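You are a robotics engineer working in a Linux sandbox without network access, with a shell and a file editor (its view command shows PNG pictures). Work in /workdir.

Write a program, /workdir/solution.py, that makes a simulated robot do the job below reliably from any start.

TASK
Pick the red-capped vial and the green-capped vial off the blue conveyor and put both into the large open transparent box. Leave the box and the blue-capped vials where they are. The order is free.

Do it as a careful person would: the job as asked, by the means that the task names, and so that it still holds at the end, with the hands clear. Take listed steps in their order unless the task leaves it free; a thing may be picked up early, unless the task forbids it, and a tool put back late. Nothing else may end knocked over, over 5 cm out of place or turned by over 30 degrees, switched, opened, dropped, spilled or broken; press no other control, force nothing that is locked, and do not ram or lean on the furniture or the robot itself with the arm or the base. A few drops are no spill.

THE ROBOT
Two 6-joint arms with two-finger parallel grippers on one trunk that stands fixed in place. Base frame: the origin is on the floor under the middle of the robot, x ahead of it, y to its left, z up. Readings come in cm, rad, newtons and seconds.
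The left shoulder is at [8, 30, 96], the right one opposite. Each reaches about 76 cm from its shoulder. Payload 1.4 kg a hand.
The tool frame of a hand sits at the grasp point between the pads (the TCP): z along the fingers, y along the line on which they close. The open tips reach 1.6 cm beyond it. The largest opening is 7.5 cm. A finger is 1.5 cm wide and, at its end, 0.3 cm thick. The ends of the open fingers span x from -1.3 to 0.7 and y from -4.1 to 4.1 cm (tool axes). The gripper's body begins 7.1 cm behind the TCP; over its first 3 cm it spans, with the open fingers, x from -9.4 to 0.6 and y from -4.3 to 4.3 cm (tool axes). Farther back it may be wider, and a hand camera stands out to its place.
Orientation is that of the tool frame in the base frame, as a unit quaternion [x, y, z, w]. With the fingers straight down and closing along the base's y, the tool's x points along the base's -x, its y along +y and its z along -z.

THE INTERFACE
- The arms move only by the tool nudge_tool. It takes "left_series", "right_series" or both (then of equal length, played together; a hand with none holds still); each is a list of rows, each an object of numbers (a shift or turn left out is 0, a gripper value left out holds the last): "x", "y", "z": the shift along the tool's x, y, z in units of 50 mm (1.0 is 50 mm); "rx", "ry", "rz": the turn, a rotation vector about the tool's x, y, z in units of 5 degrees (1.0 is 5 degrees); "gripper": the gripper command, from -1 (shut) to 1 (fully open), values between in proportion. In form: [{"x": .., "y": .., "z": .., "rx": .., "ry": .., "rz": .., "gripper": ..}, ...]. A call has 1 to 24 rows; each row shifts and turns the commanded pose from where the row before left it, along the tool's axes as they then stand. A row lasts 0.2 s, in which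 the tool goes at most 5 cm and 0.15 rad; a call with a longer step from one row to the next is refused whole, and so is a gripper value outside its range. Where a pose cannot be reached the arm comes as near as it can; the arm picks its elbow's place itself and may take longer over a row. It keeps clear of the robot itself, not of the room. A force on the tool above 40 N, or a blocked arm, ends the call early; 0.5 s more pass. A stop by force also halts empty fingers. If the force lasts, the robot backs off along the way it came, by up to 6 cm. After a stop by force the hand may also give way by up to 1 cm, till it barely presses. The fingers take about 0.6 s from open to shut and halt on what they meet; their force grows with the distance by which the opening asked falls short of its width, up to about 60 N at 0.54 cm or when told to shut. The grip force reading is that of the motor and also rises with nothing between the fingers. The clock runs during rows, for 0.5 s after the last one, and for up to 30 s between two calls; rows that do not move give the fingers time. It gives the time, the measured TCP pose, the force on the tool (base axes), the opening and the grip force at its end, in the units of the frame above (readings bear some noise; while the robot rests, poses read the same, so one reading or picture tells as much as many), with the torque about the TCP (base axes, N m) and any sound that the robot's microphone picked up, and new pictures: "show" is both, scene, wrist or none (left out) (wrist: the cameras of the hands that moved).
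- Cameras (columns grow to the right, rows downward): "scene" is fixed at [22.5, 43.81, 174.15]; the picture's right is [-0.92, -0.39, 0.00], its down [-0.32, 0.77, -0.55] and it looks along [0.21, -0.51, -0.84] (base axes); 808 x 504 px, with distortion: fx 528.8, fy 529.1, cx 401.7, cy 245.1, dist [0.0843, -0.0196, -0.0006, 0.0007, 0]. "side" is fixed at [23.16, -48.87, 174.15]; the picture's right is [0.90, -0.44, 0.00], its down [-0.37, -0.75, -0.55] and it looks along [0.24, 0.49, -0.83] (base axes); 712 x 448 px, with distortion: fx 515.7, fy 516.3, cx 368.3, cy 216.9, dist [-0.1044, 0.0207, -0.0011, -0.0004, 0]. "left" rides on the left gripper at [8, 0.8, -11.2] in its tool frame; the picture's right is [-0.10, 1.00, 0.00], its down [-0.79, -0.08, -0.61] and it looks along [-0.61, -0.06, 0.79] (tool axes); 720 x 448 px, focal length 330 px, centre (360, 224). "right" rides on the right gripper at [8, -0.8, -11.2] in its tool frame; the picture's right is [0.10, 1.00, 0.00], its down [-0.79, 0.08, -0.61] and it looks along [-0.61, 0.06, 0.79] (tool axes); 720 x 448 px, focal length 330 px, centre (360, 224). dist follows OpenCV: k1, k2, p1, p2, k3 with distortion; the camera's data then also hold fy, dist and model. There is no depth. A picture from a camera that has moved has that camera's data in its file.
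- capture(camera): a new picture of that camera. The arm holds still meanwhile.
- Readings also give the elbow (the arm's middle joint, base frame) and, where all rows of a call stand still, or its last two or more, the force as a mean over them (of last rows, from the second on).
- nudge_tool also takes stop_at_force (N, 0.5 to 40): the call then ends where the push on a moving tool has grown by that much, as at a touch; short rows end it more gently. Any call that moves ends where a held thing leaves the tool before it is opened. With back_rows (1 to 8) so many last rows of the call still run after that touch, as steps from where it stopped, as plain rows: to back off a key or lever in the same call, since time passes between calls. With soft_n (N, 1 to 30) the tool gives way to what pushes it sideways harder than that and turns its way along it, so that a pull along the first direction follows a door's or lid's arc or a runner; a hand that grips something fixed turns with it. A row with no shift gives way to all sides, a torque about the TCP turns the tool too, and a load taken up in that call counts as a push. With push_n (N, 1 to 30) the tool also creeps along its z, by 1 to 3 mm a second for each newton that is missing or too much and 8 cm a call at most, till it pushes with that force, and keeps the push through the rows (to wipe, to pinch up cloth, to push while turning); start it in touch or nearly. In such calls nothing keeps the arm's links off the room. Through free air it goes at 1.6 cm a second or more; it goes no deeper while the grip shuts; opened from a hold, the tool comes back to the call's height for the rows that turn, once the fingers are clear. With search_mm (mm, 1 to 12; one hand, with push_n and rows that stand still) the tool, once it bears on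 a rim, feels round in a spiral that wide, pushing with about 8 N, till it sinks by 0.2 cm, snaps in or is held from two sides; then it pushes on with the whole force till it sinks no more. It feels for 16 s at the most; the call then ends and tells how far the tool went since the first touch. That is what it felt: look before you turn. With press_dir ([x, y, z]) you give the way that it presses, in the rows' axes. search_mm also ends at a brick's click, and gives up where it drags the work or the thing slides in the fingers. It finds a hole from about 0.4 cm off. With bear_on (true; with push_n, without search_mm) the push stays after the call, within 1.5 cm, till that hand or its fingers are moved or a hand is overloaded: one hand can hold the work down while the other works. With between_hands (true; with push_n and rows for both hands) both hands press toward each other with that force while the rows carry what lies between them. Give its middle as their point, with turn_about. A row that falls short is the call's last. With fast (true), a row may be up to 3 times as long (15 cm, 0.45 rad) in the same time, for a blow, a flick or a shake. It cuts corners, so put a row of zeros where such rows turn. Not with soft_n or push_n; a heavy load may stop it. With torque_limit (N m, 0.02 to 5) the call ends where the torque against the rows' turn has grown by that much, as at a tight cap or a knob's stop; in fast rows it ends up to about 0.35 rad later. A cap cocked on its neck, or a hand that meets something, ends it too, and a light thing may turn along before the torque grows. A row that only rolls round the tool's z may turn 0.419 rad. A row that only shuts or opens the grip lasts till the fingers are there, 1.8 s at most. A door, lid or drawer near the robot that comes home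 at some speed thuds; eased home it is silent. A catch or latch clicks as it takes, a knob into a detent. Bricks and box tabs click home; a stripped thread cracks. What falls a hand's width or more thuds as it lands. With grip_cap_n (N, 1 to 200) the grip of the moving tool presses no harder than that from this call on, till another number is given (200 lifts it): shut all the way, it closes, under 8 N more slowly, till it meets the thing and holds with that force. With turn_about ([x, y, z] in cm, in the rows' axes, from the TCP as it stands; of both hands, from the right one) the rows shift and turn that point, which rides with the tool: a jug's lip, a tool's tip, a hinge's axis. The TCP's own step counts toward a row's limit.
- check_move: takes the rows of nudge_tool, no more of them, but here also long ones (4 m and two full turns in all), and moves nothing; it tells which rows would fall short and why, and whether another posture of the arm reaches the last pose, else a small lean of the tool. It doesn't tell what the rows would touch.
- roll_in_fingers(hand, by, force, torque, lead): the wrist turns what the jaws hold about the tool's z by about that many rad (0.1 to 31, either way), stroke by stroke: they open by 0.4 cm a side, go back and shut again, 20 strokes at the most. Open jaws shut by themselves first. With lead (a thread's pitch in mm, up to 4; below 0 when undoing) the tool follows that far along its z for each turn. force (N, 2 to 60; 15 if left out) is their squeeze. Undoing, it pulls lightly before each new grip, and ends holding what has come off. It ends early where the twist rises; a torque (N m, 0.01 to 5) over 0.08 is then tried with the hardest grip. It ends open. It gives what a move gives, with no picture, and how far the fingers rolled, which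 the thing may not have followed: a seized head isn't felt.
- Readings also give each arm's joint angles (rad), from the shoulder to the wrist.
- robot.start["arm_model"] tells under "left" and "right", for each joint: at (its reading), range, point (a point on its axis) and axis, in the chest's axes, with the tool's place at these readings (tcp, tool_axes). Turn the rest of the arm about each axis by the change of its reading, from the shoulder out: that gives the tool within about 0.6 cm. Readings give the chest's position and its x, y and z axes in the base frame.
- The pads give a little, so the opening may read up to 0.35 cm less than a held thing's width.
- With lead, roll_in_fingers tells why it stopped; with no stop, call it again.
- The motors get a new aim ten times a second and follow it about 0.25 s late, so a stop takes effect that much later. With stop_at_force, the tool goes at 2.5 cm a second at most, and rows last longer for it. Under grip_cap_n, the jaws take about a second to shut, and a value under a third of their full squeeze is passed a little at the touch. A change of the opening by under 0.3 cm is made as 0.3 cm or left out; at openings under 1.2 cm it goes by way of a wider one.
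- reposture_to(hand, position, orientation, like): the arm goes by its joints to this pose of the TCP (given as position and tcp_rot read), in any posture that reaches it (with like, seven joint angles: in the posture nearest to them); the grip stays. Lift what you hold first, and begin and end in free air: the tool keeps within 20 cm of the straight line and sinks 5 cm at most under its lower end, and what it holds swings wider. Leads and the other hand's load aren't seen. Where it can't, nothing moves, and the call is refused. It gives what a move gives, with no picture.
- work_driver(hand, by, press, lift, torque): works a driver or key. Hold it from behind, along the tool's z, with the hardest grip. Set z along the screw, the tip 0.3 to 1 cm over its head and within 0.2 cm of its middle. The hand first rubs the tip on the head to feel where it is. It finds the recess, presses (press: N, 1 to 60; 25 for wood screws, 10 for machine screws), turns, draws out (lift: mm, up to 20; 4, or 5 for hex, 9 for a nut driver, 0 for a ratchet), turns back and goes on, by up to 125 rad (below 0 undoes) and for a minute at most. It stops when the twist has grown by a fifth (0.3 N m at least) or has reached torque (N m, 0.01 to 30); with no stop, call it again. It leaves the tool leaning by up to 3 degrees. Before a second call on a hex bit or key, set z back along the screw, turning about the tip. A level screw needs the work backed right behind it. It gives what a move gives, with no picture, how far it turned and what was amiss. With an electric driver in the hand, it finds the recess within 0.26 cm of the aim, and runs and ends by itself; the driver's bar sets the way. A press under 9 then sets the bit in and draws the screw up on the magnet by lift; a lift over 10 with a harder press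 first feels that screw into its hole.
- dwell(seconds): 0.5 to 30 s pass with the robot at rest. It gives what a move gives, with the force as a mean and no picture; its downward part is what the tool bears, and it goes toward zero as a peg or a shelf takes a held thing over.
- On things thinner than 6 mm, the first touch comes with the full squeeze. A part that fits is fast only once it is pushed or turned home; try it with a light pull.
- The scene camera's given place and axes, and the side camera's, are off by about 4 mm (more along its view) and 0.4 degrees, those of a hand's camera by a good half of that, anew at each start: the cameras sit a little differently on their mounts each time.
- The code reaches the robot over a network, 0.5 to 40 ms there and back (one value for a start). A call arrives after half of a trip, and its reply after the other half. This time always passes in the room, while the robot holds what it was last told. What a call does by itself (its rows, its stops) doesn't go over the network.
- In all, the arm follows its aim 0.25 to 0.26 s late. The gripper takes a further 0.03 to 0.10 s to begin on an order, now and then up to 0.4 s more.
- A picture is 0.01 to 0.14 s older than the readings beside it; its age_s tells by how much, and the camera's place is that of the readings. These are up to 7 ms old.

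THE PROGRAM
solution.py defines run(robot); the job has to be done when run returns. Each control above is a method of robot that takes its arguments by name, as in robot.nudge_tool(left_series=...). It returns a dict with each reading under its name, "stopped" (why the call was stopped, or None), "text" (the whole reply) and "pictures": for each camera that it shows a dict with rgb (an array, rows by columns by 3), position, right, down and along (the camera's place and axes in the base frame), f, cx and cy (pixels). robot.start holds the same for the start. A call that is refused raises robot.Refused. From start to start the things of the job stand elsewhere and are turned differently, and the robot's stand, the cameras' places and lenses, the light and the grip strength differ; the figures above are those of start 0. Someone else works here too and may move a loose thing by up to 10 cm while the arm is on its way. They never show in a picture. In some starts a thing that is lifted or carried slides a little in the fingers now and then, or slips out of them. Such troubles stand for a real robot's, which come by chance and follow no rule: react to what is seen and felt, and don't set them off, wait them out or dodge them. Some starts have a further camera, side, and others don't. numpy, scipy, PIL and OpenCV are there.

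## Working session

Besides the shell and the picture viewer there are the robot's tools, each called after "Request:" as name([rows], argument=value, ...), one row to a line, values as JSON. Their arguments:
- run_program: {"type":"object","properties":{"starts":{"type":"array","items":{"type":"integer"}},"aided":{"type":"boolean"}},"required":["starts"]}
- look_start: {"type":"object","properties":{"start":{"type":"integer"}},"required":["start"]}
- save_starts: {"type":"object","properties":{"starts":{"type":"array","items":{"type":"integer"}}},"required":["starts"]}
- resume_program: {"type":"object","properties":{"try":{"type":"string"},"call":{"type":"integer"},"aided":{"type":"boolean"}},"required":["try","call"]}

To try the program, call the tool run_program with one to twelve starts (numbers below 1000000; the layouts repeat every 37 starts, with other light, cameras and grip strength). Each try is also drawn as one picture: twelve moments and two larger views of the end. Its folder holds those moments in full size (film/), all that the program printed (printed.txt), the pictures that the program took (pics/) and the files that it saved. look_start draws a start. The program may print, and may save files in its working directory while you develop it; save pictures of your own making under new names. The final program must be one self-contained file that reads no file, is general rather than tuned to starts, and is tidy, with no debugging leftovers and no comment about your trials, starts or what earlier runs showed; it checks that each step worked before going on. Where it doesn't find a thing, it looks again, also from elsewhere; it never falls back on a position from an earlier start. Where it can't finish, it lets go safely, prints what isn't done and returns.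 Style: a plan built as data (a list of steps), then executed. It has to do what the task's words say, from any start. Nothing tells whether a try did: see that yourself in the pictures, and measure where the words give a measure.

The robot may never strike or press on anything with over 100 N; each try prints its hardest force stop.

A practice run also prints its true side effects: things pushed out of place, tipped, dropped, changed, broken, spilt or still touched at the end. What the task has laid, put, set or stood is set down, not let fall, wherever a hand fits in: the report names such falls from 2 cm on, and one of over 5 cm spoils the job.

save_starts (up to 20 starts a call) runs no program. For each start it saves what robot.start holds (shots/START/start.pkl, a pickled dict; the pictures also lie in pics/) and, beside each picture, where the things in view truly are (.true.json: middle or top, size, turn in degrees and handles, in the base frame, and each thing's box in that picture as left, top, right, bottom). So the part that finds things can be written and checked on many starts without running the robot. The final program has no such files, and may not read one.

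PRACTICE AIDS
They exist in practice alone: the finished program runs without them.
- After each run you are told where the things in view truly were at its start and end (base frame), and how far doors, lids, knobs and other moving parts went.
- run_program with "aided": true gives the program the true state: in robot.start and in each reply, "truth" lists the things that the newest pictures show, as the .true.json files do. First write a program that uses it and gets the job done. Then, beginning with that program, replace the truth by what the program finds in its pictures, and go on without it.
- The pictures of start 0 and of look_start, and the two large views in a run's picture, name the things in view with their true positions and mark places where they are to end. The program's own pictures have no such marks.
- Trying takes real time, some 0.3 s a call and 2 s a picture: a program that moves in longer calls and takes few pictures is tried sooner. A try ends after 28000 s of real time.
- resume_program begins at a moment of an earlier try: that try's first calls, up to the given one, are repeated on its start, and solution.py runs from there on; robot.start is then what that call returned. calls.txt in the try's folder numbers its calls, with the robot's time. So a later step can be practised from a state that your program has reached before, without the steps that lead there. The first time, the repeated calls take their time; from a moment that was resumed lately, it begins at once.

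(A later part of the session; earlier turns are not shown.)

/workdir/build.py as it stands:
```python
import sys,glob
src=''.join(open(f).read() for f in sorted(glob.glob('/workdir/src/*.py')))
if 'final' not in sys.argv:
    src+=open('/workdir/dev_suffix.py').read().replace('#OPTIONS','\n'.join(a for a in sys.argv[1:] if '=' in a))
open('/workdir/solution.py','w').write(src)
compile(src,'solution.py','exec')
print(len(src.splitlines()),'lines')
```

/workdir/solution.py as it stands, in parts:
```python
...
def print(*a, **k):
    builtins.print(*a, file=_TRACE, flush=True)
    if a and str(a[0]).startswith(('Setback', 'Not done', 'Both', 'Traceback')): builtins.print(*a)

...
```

```bash
cd /workdir; python a9.py 015 | grep green; grep -h -A0 "stance" runs/015_*/trace.txt | grep -v "o2.8" | grep -v "c -0" ; awk '/APPROACH.*green/{p=1} p' runs/015_start206/trace.txt | grep -v "vial red" | cut -c1-190 | sed -n 1,62p
```

```text
91.48 015_start223     green t56 l  0 z1.03 w 1.46 F 15
91.54 015_start186     green t56 l -0 z1.06 w 1.45 F 14
91.56 015_start280     green t59 l-10 z0.97 w 1.44 F 13
91.66 015_start169     green t56 l-10 z0.93 w 1.32 F 12
91.94 015_start206     green t59 l -9 z0.61 w 1.44 F 16
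91.96 015_start243     green t58 l-10 z0.72 w 1.44 F 10
91.96 015_start260     green t58 l  1 z1.07 w 1.43 F 16
92.00 015_start163     green t56 l-10 z1.12 w 1.41 F 12
92.06 015_start200     green t58 l-10 z0.89 w 1.43 F 13
  stance [65.53 10.46 92.77] h-13 t50 l0 o2.9 c 0.77
--
--
  stance [ 72.66 -12.14  93.02] h45 t56 l-10 o2.9 c 6.39
--
--
--
--
  stance [ 71.96 -19.37  92.86] h49 t56 l-10 o2.3 c 12.08
--
--
--
--
  stance [ 70.82 -20.18  92.77] h39 t56 l0 o2.3 c 9.93
--
--
  stance [65.    9.83 92.66] h-69 t54 l10 o3.8 c 1.78
--
--
  stance [ 71.66 -12.74  92.98] h45 t58 l-10 o2.9 c 9.46
--
--
  stance [ 71.09 -19.44  92.85] h44 t58 l-10 o2.3 c 13.70
--
  stance [ 71.22 -19.27  93.03] h50 t60 l-10 o2.9 c 12.08
--
--
--
--
--
--
  stance [ 71.92 -20.67  92.57] h38 t56 l0 o2.3 c 7.33
--
--
--
--
  stance [ 71.71 -20.01  92.82] h49 t58 l-10 o2.3 c 15.26
--
--
--
--
  stance [ 71.56 -20.18  92.97] h44 t58 l0 o2.3 c 8.56
--
--
  stance [ 70.89 -19.17  92.78] h50 t58 l-10 o2.3 c 17.62
--
--
--
APPROACH #2 right green
   look #8 r at [ 52.07 -13.58 101.08] n=20 shift [-0.95  0.51  0.17] twist [-0.04  0.07 -0.62] sd [0.08 0.12 0.11] w 7.50 F [2.0, 0.5, 0.8] 0.8s
   box True [ 64.2  -10.31] 142.3 scores [0.95, 0.89, 0.82] d [-0.8   0.89] 0.3 2.2s
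   vial green [ 71.41 -19.16  93.08]  seen 1/3 true [72.1, -19.8, 91.2] tilt 0 d [-0.69  0.64]
   look #15 r at [ 71.02 -18.87 101.26] n=12 shift [-0.87  0.82 -0.18] twist [-0.61  0.17 -0.42] sd [0.09 0.09 0.08] w 2.31 F [3.3, 0.2, 0.6] 0.6s
   box True [ 64.25 -10.24] 141.9 scores [0.55, 0.89, 0.37] d [-0.75  0.96] -0.1 2.2s
   vial green [ 71.41 -18.98  93.05]  seen 1/3 true [72.1, -19.8, 91.2] tilt 0 d [-0.69  0.82]
  stance [ 71.09 -19.44  92.85] h44 t58 l-10 o2.3 c 13.70
DESCEND #15 right green
   look #18 r at [ 71.17 -19.62  97.62] n=6 shift [-0.72  0.7  -0.22] twist [-0.47  0.17 -0.25] sd [0.1  0.1  0.07] w 2.31 F [1.9, 0.4, 1.0] 0.5s
   vial green [ 71.38 -18.92  93.06]  seen 1/1 true [72.1, -19.8, 91.2] tilt 0 d [-0.72  0.88]
   look #21 r at [ 71.21 -19.37  96.03] n=6 shift [-0.65  0.77 -0.21] twist [-0.56  0.01 -0.49] sd [0.09 0.09 0.06] w 2.31 F [2.2, 0.0, 1.2] 0.5s
   vial green [ 71.35 -18.89  93.04]  seen 1/1 true [72.1, -19.8, 91.2] tilt 0 d [-0.75  0.91]
   look #24 r at [ 71.35 -19.26  94.39] n=6 shift [-0.61  0.89 -0.27] twist [-0.71  0.04 -0.42] sd [0.08 0.09 0.05] w 2.31 F [9.2, 0.0, 1.3] 0.4s
   vial green [ 71.38 -18.92  93.01]  seen 1/1 true [72.1, -19.8, 91.2] tilt 1 d [-0.72  0.88]
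   settle #30 LEFT [-0.29  0.06 -1.43] z [1.58 1.51 1.56 1.5  1.51 1.43]
   look #31 r at [ 71.34 -19.29  94.35] n=7 shift [-0.56  0.9  -0.14] twist [-0.72 -0.12 -0.43] sd [0.08 0.08 0.06] w 2.31 F [-5.5, -0.2, 2.2] 0.5s
   vial green [ 71.41 -18.96  92.97]  seen 1/1 true [72.2, -19.9, 91.2] tilt 0 d [-0.79  0.94]
   settle #36 LEFT [-0.52 -0.12 -1.44] z [1.59 1.58 1.64 1.54 1.41 1.44]
Setback: the fingers did not get round the green vial.
GET_CLEAR #36
SURVEY #42
   box True [ 63.67 -10.07] 139.8 scores [0.9, 0.85] d [-0.83  0.93] 0.8 2.0s
   vial green [ 71.47 -18.97  93.05]  seen 1/2 true [72.2, -19.9, 91.2] tilt 0 d [-0.73  0.93]
ORDER [('right', 'green'), ('right', 'red')] 16.7s
APPROACH #44 right green
   look #49 r at [ 51.75 -14.76 101.32] n=17 shift [-0.92  0.65  0.08] twist [ 0.22 -0.25 -0.48] sd [0.1  0.12 0.13] w 2.31 F [0.9, -0.2, 1.9] 0.8s
   box True [ 63.71 -10.04] 139.9 scores [0.9, 0.84, 0.78] d [-0.79  0.96] 0.9 1.7s
   vial green [ 71.52 -18.95  93.1 ]  seen 1/3 true [72.2, -19.9, 91.2] tilt 0 d [-0.68  0.95]
   look #56 r at [ 71.37 -18.58 103.04] n=13 shift [-0.83  0.87 -0.08] twist [-0.63  0.34 -0.41] sd [0.09 0.1  0.08] w 2.91 F [3.5, -0.6, 0.7] 0.8s
   box True [ 63.72 -10.03] 139.5 scores [0.39, 0.86, 0.17] d [-0.78  0.97] 0.5 2.3s
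   vial green [ 71.5  -18.96  93.05]  seen 1/3 true [72.2, -19.9, 91.2] tilt 0 d [-0.7   0.94]
  stance [ 71.22 -19.27  93.03] h50 t60 l-10 o2.9 c 12.08
DESCEND #56 right green
   look #59 r at [ 71.18 -19.38  97.6 ] n=6 shift [-0.71  0.81 -0.23] twist [-0.01 -0.05 -1.04] sd [0.08 0.12 0.07] w 2.91 F [4.3, -0.7, 1.3] 0.7s
   vial green [ 71.48 -18.92  93.06]  seen 1/1 true [72.2, -19.9, 91.2] tilt 0 d [-0.72  0.98]
   look #62 r at [ 71.26 -19.25  96.42] n=5 shift [-0.67  0.83 -0.27] twist [ 0.01  0.02 -0.9 ] sd [0.09 0.11 0.06] w 2.91 F [-3.5, -0.8, 0.5] 0.4s
   vial green [ 71.45 -18.93  93.01]  seen 1/1 true [72.2, -19.9, 91.2] tilt 0 d [-0.75  0.97]
   look #64 r at [ 71.13 -19.29  94.77] n=4 shift [-0.76  0.69 -0.25] twist [-0.53  0.01 -0.67] sd [0.11 0.14 0.06] w 2.91 F [-0.9, 0.7, 0.9] 0.4s
   vial green [ 71.45 -18.95  92.99]  seen 1/1 true [72.2, -19.9, 91.2] tilt 0 d [-0.75  0.95]
   settle #65 ok [0.01 0.   0.07] z [-0.07]
   look #66 r at [ 71.36 -19.08  92.86] n=6 shift [-0.55  0.87 -0.27] twist [-0.64  0.   -0.46] sd [0.13 0.13 0.05] w 2.91 F [7.1, 0.2, 0.7] 0.7s
   vial green [ 71.46 -18.94  93.02]  seen 1/1 true [72.2, -19.9, 91.2] tilt 0 d [-0.74  0.96]
   settle #66 ok [-0.2  -0.14  0.14] z [-0.14]
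GRIP #66 right green
LIFT #67 right green
   look #69 r at [ 71.35 -19.07  94.38] n=4 shift [-0.54  0.82 -0.29] twist [-0.53 -0.05 -0.5 ] sd [0.12 0.11 0.07] w 1.44 F [2.0, 0.5, 0.0] 0.3s
   hold [-0.52  0.   -0.11] [-0.86 -0.   -0.51] foot [ 71.86 -19.24  91.38] [91.3, 95.0] 11 gf 15.5
   look #71 r at [ 71.11 -18.91 101.75] n=15 shift [-0.79  0.78 -0.16] twist [-0.71  0.1  -0.7 ] sd [0.1  0.09 0.08] w 1.44 F [-2.3, 0.2, -1.9] 0.6s
   hold [-0.53  0.   -0.12] [-0.86 -0.   -0.51] foot [ 71.9  -18.71  98.84] [98.5, 102.4] 13 gf 15.1
CARRY #71 right green
   look #77 r at [65.92 -9.82 99.38] n=16 shift [-0.85  0.59 -0.14] twist [-0.38  0.54 -0.39] sd [0.07 0.06 0.05] w 1.44 F [6.7, 1.0, 0.7] 0.6s
   box True [63.64 -9.85] 140.1 scores [0.83, 0.91, 0.33] d [-0.76  0.95] 0.1 2.6s
   look #78 r at [65.91 -9.82 99.4 ] n=16 shift [-0.85  0.59 -0.13] twist [-0.39  0.55 -0.4 ] sd [0.05 0.04 0.04] w 1.44 F [6.8, 1.7, 1.4] 0.6s
   hold [-0.51  0.   -0.1 ] [-0.86 -0.   -0.51] foot [65.91 -9.82 96.34] [96.1, 99.7] 5 gf 15.2
  stance [66.08 -9.56 92.92] h43 t56 l-0 o2.8 c 0.69
LOWER #78 right green
   look #81 r at [66.06 -9.71 98.03] n=17 shift [-0.85  0.48 -0.16] twist [-0.35  0.6  -0.29] sd [0.05 0.06 0.05] w 1.44 F [4.4, 0.6, 0.1] 0.5s
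   hold [-0.5  0.  -0.1] [-0.86 -0.   -0.51] foot [66.05 -9.68 94.96] [94.8, 98.3] 4 gf 14.8
   look #84 r at [66.11 -9.52 96.2 ] n=3 shift [-0.84  0.47 -0.18] twist [-0.28  0.65 -0.44] sd [0.07 0.07 0.07] w 1.44 F [5.3, 1.4, 0.5] 0.4s
   hold [-0.52  0.   -0.11] [-0.86 -0.   -0.51] foot [66.11 -9.52 93.16] [93.0, 96.5] 4 gf 14.8
   look #87 r at [66.09 -9.51 94.29] n=1 shift [-0.85  0.48 -0.25] twist [-0.32  0.77 -0.4 ] sd [0.08 0.08 0.09] w 1.44 F [6.7, 1.1, 1.2] 0.2s
```

```bash
cd /workdir; cp -r src src_v2; cat src/b_view.py; python build.py final; python -m pyflakes solution.py 2>&1 | head; awk 'length>120' solution.py | wc -l
```

```text
# ---------------------------------------------------------------- pictures

class View:
    """A picture together with its camera; close if that is on a hand."""

    def __init__(self, picture, close=False):
        self.close = close
        self.rgb = picture["rgb"].astype(np.float32)
        self.place = np.array(picture["position"], float)
        self.axes = Rotation.from_matrix(np.c_[picture["right"], picture["down"], picture["along"]]).as_matrix()
        self.focal = np.array([picture["f"], picture.get("fy", picture["f"])], float)
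        self.centre = np.array([picture["cx"], picture["cy"]], float)
        self.dist = np.array(picture.get("dist", np.zeros(5)), float)
        self._blobs = {}

    def corrected(self, error, pivot):
        """This view with its camera shifted by error[:3] and turned by error[3:] about pivot."""
        view, rotation = copy.copy(self), turn(error[3:])
        view.place = pivot + rotation @ (self.place - pivot) + error[:3]
        view.axes = rotation @ self.axes
        return view

    def depth(self, points):
        return (points - self.place) @ self.axes[:, 2]

    def scale(self, points):
        """Pixels per cm at these points."""
        return self.focal[0] / np.maximum(self.depth(points), 1.0)

    def project(self, points):
        seen = (points - self.place) @ self.axes
        depth = np.maximum(seen[..., 2], 1e-3)
        x, y = seen[..., 0] / depth, seen[..., 1] / depth
        if self.dist.any():
            k1, k2, p1, p2, k3 = self.dist
            r2 = np.minimum(x * x + y * y, 1.5)
            gain = 1 + r2 * (k1 + r2 * (k2 + r2 * k3))
            x, y = (x * gain + 2 * p1 * x * y + p2 * (r2 + 2 * x * x),
                    y * gain + 2 * p2 * x * y + p1 * (r2 + 2 * y * y))
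        return np.stack([x, y], axis=-1) * self.focal + self.centre

    def shows(self, points, margin=0.0):
        """Whether the points are in the picture, with so many cm to spare."""
        pixels, edge = self.project(points), 2 + margin * self.scale(points)[..., None]
        return np.all((pixels > edge) & (pixels < np.array(self.rgb.shape[1::-1]) - 1 - edge), axis=-1)

    def rays(self, pixels):
        flat = (np.reshape(pixels, (-1, 1, 2)) - self.centre) / self.focal
        if self.dist.any() and len(flat):
            flat = cv2.undistortPoints(flat, np.eye(3), self.dist)
        return unit(at_height(flat.reshape(np.shape(pixels)), 1.0) @ self.axes.T)

    def onto(self, pixels, z):
        """Where the rays of these pixels come down to the height z; far off if they never do."""
        rays = self.rays(pixels)
        return self.place + rays * (abs(self.place[2] - z) / np.maximum(-rays[..., 2:], 1e-4))

    def sample(self, image, points):
        """The values of an image where these points appear; 0 outside it."""
        pixels = np.clip(self.project(points), -9, 9999).astype(np.float32)
        rows = pixels.reshape(-1, pixels.shape[-2], 2)
        return cv2.remap(image, rows, None, cv2.INTER_LINEAR).reshape(pixels.shape[:-1] + image.shape[2:])

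    @cached_property
    def blueness(self):
        red, green, blue = cv2.split(cv2.GaussianBlur(self.rgb, (0, 0), 0.6))
        return np.clip((blue - np.maximum(red, green)) / (blue + 30), 0, 0.4) / 0.4

    @cached_property
    def paleness(self):
        red, _, blue = cv2.split(np.log(cv2.GaussianBlur(self.rgb, (0, 0), 0.5) + 30))
        return red - 0.5 * blue

    def blobs(self, colour):
        """Patches of a cap's colour, as rows of column, row, area and strength."""
        if colour not in self._blobs:
            self._blobs[colour] = find_blobs(*cap_tint(self.rgb, colour, 15 if self.close else 30))
        return self._blobs[colour]

    def cap_area(self, points, axis=UP):
        """The area in pixels that caps at these points cover."""
        towards = unit(points - self.place)
        steep = np.abs(towards @ axis)
        area = np.pi * CAP_RADIUS ** 2 * steep + 2 * CAP_RADIUS * CAP_HEIGHT * np.sqrt(1 - steep ** 2)
        return area * self.scale(points) ** 2 / np.maximum(towards @ self.axes[:, 2], 0.1)


def cap_tint(rgb, colour, dark):
    """How strongly each pixel has a cap's colour, and the least strength that counts; dark pixels count less."""
    red, green, blue = cv2.split(cv2.GaussianBlur(rgb, (0, 0), 0.8))
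    if colour == "red":
        return (red - np.maximum(green, blue)) / (red + dark), 0.12
    if colour == "green":
        return np.minimum(green - red, 1.1 * green - blue) / (green + dark), 0.11
    tint = np.minimum(green - red, 2 * (blue - green)) / (0.5 * blue + 130)
    surroundings = cv2.medianBlur(np.clip(tint * 600, 25, 255).astype(np.uint8), 51) / 600
    return (tint - surroundings).astype(np.float32), 0.055


def find_blobs(tint, least):
    labels, _ = ndimage.label(tint > least)
    found = []
    for index, window in enumerate(ndimage.find_objects(labels), 1):
        patch = np.where(labels[window] == index, tint[window], 0)
        cut_off = any(span.start == 0 or span.stop == size for span, size in zip(window, tint.shape))
        if cut_off or patch.size > 12000 or patch.max() < 1.6 * least:
            continue
        cores, count = ndimage.label(ndimage.binary_fill_holes(patch > 0.42 * patch.max()))
        for core in range(1, count + 1):
            rows, columns = np.nonzero(cores == core)
            if len(rows) >= 8:
                found.append((columns.mean() + window[1].start, rows.mean() + window[0].start,
                              len(rows), patch[rows, columns].mean()))
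    return np.array(found, float).reshape(-1, 4)


def amid_belt(view, points):
    """The share of belt colour on the belt's plane around each point."""
    angles = np.linspace(0, 2 * np.pi, 24, endpoint=False)
    rings = np.concatenate([radius * np.c_[np.cos(angles), np.sin(angles)] for radius in (2.0, 4.0, 6.0)])
    return np.mean(view.sample(view.blueness, at_height(points[:, None, :2] + rings, BELT_Z)) > 0.25, axis=1)


def standing_caps(view, colour):
    """The places of the caps of a colour that a view from above shows on standing vials."""
    blobs = view.blobs(colour)
    points = view.onto(blobs[:, :2], CAP_Z)
    size = blobs[:, 2] / view.cap_area(points)
    keep = (size > 0.4) & (size < 2.6) & (np.linalg.norm(points[:, :2] - WORK_MIDDLE, axis=1) < WORK_RADIUS)
    if keep.any():
        keep[keep] = amid_belt(view, points[keep]) > 0.1
    if keep.any():
        keep &= blobs[:, 3] > 0.66 * np.percentile(blobs[keep, 3], 70)
    return points[keep]


def cap_outline(view, blob):
    """Pixels on the edge of a cap: where the colour changes most on spokes from its middle."""
    red, green, blue = cv2.split(view.rgb)
    chroma = cv2.GaussianBlur(np.dstack([red - green, green - blue]), (0, 0), 0.6)
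    angles = np.linspace(0, 2 * np.pi, 48, endpoint=False)
    spokes = np.c_[np.cos(angles), np.sin(angles)]
    radii = np.arange(0, 1.3 * np.sqrt(blob[2]) + 4, 0.25)
    pixels = (blob[:2] + spokes[:, None] * radii[:, None]).astype(np.float32)
    values = cv2.remap(chroma, pixels, None, cv2.INTER_LINEAR, borderMode=cv2.BORDER_REPLICATE)
    own = np.median(values[:, radii < 0.25 * np.sqrt(blob[2])], axis=(0, 1))
    alike = unit(values + 1e-3) @ unit(own) > 0.8
    alike &= np.linalg.norm(values, axis=2) > 0.3 * np.linalg.norm(own)
    rough = radii[np.argmin(alike | (radii < 0.2 * np.sqrt(blob[2])), axis=1)]
    change = np.linalg.norm(ndimage.gaussian_filter1d(values, 3, axis=1, order=1), axis=2)
    edge = np.argmax(change * (np.abs(radii - rough[:, None]) < 2.5), axis=1)
    return blob[:2] + spokes * radii[edge, None]


def fit_cap(view, blob, axis):
    """A cap's middle from its outline in a close view, and by how many cm the outline misfits."""
    outline = cap_outline(view, blob)
    across = np.linalg.svd(axis[None])[2][1:]
    angles = np.linspace(0, 2 * np.pi, 32, endpoint=False)
    circle = CAP_RADIUS * np.c_[np.cos(angles), np.sin(angles)] @ across
    rims = np.vstack([circle + axis * CAP_HEIGHT / 2, circle - axis * CAP_HEIGHT / 2])
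    normals = np.array([np.cos(angles), np.sin(angles)])

    def misfit(middle):
        limits = (view.project(middle + rims) @ normals).max(axis=0)
        return (outline @ normals - limits).max(axis=1)

    ray = view.rays(blob[:2])
    start = view.place + ray * 20 * np.sqrt(view.cap_area(view.place + 20 * ray, axis) / blob[2])
    fit = least_squares(misfit, start, loss="cauchy", f_scale=0.7)
    return fit.x, np.mean(np.abs(fit.fun)) / view.scale(fit.x)


def align(view, pivot, marks, colours, guess, spread):
    """Correct a camera's pose so that the known caps (marks) fall on the caps in its picture.

    guess and spread are the mean and covariance of the pose error known so far.
    Gives both anew, and how many caps were matched.
    """
    names = sorted(set(colours))
    blob_colours = np.array([name for name in names for _ in view.blobs(name)])
    if not len(blob_colours):
        return guess, spread, 0
    blobs = np.concatenate([view.blobs(name) for name in names])
    first = view.corrected(guess, pivot)
    size = blobs[:, 2] / first.cap_area(marks)[:, None]
    allowed = (np.array(colours)[:, None] == blob_colours) & (size > 0.45) & (size < 1.7)
    allowed &= (first.depth(marks) > 4)[:, None]
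    scale = first.scale(marks)
    noise = np.hypot(0.4, 0.07 * scale)
    worth = np.where(np.array(colours) == "blue", 3.0, 6.0)
    whiten = np.linalg.inv(np.linalg.cholesky(spread))

    def pixels(error):
        return view.corrected(error, pivot).project(marks)

    def match(error, within):
        gaps = np.linalg.norm(pixels(error)[:, None] - blobs[:, :2], axis=2) / (within * scale[:, None])
        gaps[~allowed] = 9
        nearest, gap = gaps.argmin(axis=1), gaps.min(axis=1)
        used = np.nonzero((gap < 1) & (gaps.argmin(axis=0)[nearest] == np.arange(len(marks))))[0]
        score = worth[used] @ (1 - gap[used] ** 2) - 0.5 * np.sum((whiten @ (error - guess)) ** 2)
        return used, nearest[used], score

    def misfit(error, used, nearest):
        return np.r_[((pixels(error)[used] - blobs[nearest, :2]) / noise[used, None]).ravel(), whiten @ (error - guess)]

    start = pixels(guess)
    slopes = np.stack([(pixels(guess + 1e-4 * step) - start) / 1e-4 for step in np.eye(6)], axis=-1)
    trials = [guess]
    for mark, blob in zip(*np.nonzero(allowed)):
        slope, gap = slopes[mark], blobs[blob, :2] - start[mark]
        weight = np.linalg.inv(slope @ spread @ slope.T + noise[mark] ** 2 * np.eye(2))
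        if gap @ weight @ gap < 14:
            trials.append(guess + spread @ slope.T @ weight @ gap)
    trials.sort(key=lambda error: -match(error, 1.2)[2])

    best, best_score = (guess, spread, 0), 0.0
    for error in trials[:10]:
        fit = None
        for within in (1.2, 0.7, 0.4, 0.3):
            used, nearest, _ = match(error, within)
            if len(used):
                fit = least_squares(misfit, error, args=(used, nearest), loss="soft_l1", f_scale=1.5)
                error = fit.x
        used, _, score = match(error, 0.3)
        if fit is not None and score > best_score:
            best, best_score = (error, np.linalg.inv(fit.jac.T @ fit.jac), len(used)), score
    return best


def box_segments():
    """The box's bright outlines in pieces, as (height, axis along which it runs, middle)."""
    return [(z, axis, np.array([along, sign * half[1]] if axis == 0 else [sign * half[0], along]))
            for half, z in BOX_EDGES for sign in (1, -1)
            for axis, places in enumerate(((-5.0, 0.0, 5.0), (-2.5, 2.5))) for along in places]


def ridge(middle, one_side, other_side):
    """Near 1 where a line is paler than both its sides."""
    return np.tanh(np.maximum(middle - np.maximum(one_side, other_side), 0) / 0.08)


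def box_score(views, frame):
    """How much of the box's outline shows in this frame: 0 to 1 for each view."""
    along = np.linspace(-2.2, 2.2, 12)[:, None]
    points = np.array([at_height(frame.world(middle + along * np.eye(2)[axis]), z)
                       for z, axis, middle in box_segments()])
    total = 0.0
    for view in views:
        aside = unit(np.cross(points[:, -1:] - points[:, :1], points - view.place))
        aside *= np.maximum(0.35, 2.2 / view.scale(points))[..., None]
        lines = [view.sample(view.paleness, points + sign * aside).mean(axis=1) for sign in (0, 1, -1)]
        total += np.mean(ridge(*lines) * view.shows(points).all(axis=1))
    return total


def fit_box(views, frame):
    """The box's frame near the given one, and its score."""
    start = np.array([frame.x, frame.y, frame.yaw])
    simplex = start + np.vstack([np.zeros(3), np.diag([0.2, 0.2, 0.02])])
    fit = minimize(lambda values: -box_score(views, Frame(*values)), start, method="Nelder-Mead",
                   options={"initial_simplex": simplex, "xatol": 0.005, "fatol": 1e-3})
    return Frame(*fit.x), -fit.fun


def search_box(views, vials, middle, radius, step=0.25):
    """The best frame for the box within a radius of a place and clear of these vials, and its score."""
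    ticks = np.arange(-radius, radius + step / 2, step)
    grid = np.stack(np.meshgrid(ticks, ticks, indexing="ij"), axis=-1) + middle
    size, pad = len(grid), int(BOX_HALF[0] / step) + 1
    planes = {z: [view.sample(view.paleness, at_height(grid, z)) for view in views] for _, z in BOX_EDGES}
    roomy = (cKDTree(vials[:, :2]).query(grid, k=2, distance_upper_bound=9)[0][..., 1] > BOX_HALF[1]).astype(np.float32)
    candidates = []
    for yaw in np.arange(0, np.pi / 2, 0.035):
        canvas = Frame(*middle, yaw)
        warp = cv2.getRotationMatrix2D(((size - 1) / 2,) * 2, -np.degrees(yaw), 1)
        ridges = {}
        for z, images in planes.items():
            turned = [cv2.warpAffine(image, warp, (size, size)) for image in images]
            for axis in (0, 1):
                lines = [cv2.blur(image, (1, 19) if axis == 0 else (19, 1)) for image in turned]
                ridges[z, axis] = sum(ridge(line, np.roll(line, 3, 1 - axis), np.roll(line, -3, 1 - axis))
                                      for line in lines)
        for across in (False, True):
            total = 9 * cv2.warpAffine(roomy, warp, (size, size))[pad:-pad, pad:-pad]
            for z, axis, centre in box_segments():
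                i, j = pad + np.rint((centre[::-1] if across else centre) / step).astype(int)
                total = total + ridges[z, axis ^ across][i:i + size - 2 * pad, j:j + size - 2 * pad]
            cell = np.array(np.unravel_index(total.argmax(), total.shape)) + pad
            candidates.append((total.max(), Frame(*canvas.world(cell * step - radius), yaw + across * np.pi / 2)))
    candidates.sort(key=lambda candidate: -candidate[0])
    frames = [frame for _, frame in candidates if np.all(np.abs(frame.local(vials)) < BOX_HALF, axis=1).sum() < 2][:4]
    return max((fit_box(views, frame) for frame in frames), key=lambda fit: fit[1], default=(None, 0.0))
1235 lines
python3.13: No module named pyflakes
0
```

```bash
cd /workdir; python - <<'E'
import numpy as np
r=np.random.default_rng(5)
s=[int(37*r.integers(100,27000)+k) for k in r.permutation(37)]
print(s[:12]);print(s[12:24]);print(s[24:]); print([x%37 for x in s])
E
grep -n "truth\|open(\|pickle\|start0\|DEV" solution.py | head; cp solution.py final_v1.py
```

```text
[545571, 894950, 883466, 871796, 308752, 22162, 778211, 707859, 771052, 4891, 41400, 504715]
[337287, 438313, 930647, 205998, 529202, 327102, 297283, 806122, 156203, 318652, 121945, 152046]
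[283412, 698894, 580509, 450138, 172440, 798888, 799732, 238113, 63126, 321979, 149014, 799802, 520775]
[6, 31, 17, 2, 24, 36, 27, 12, 9, 7, 34, 35, 32, 11, 23, 19, 28, 22, 25, 3, 26, 8, 30, 13, 29, 1, 16, 33, 20, 21, 14, 18, 4, 5, 15, 10, 0]
```

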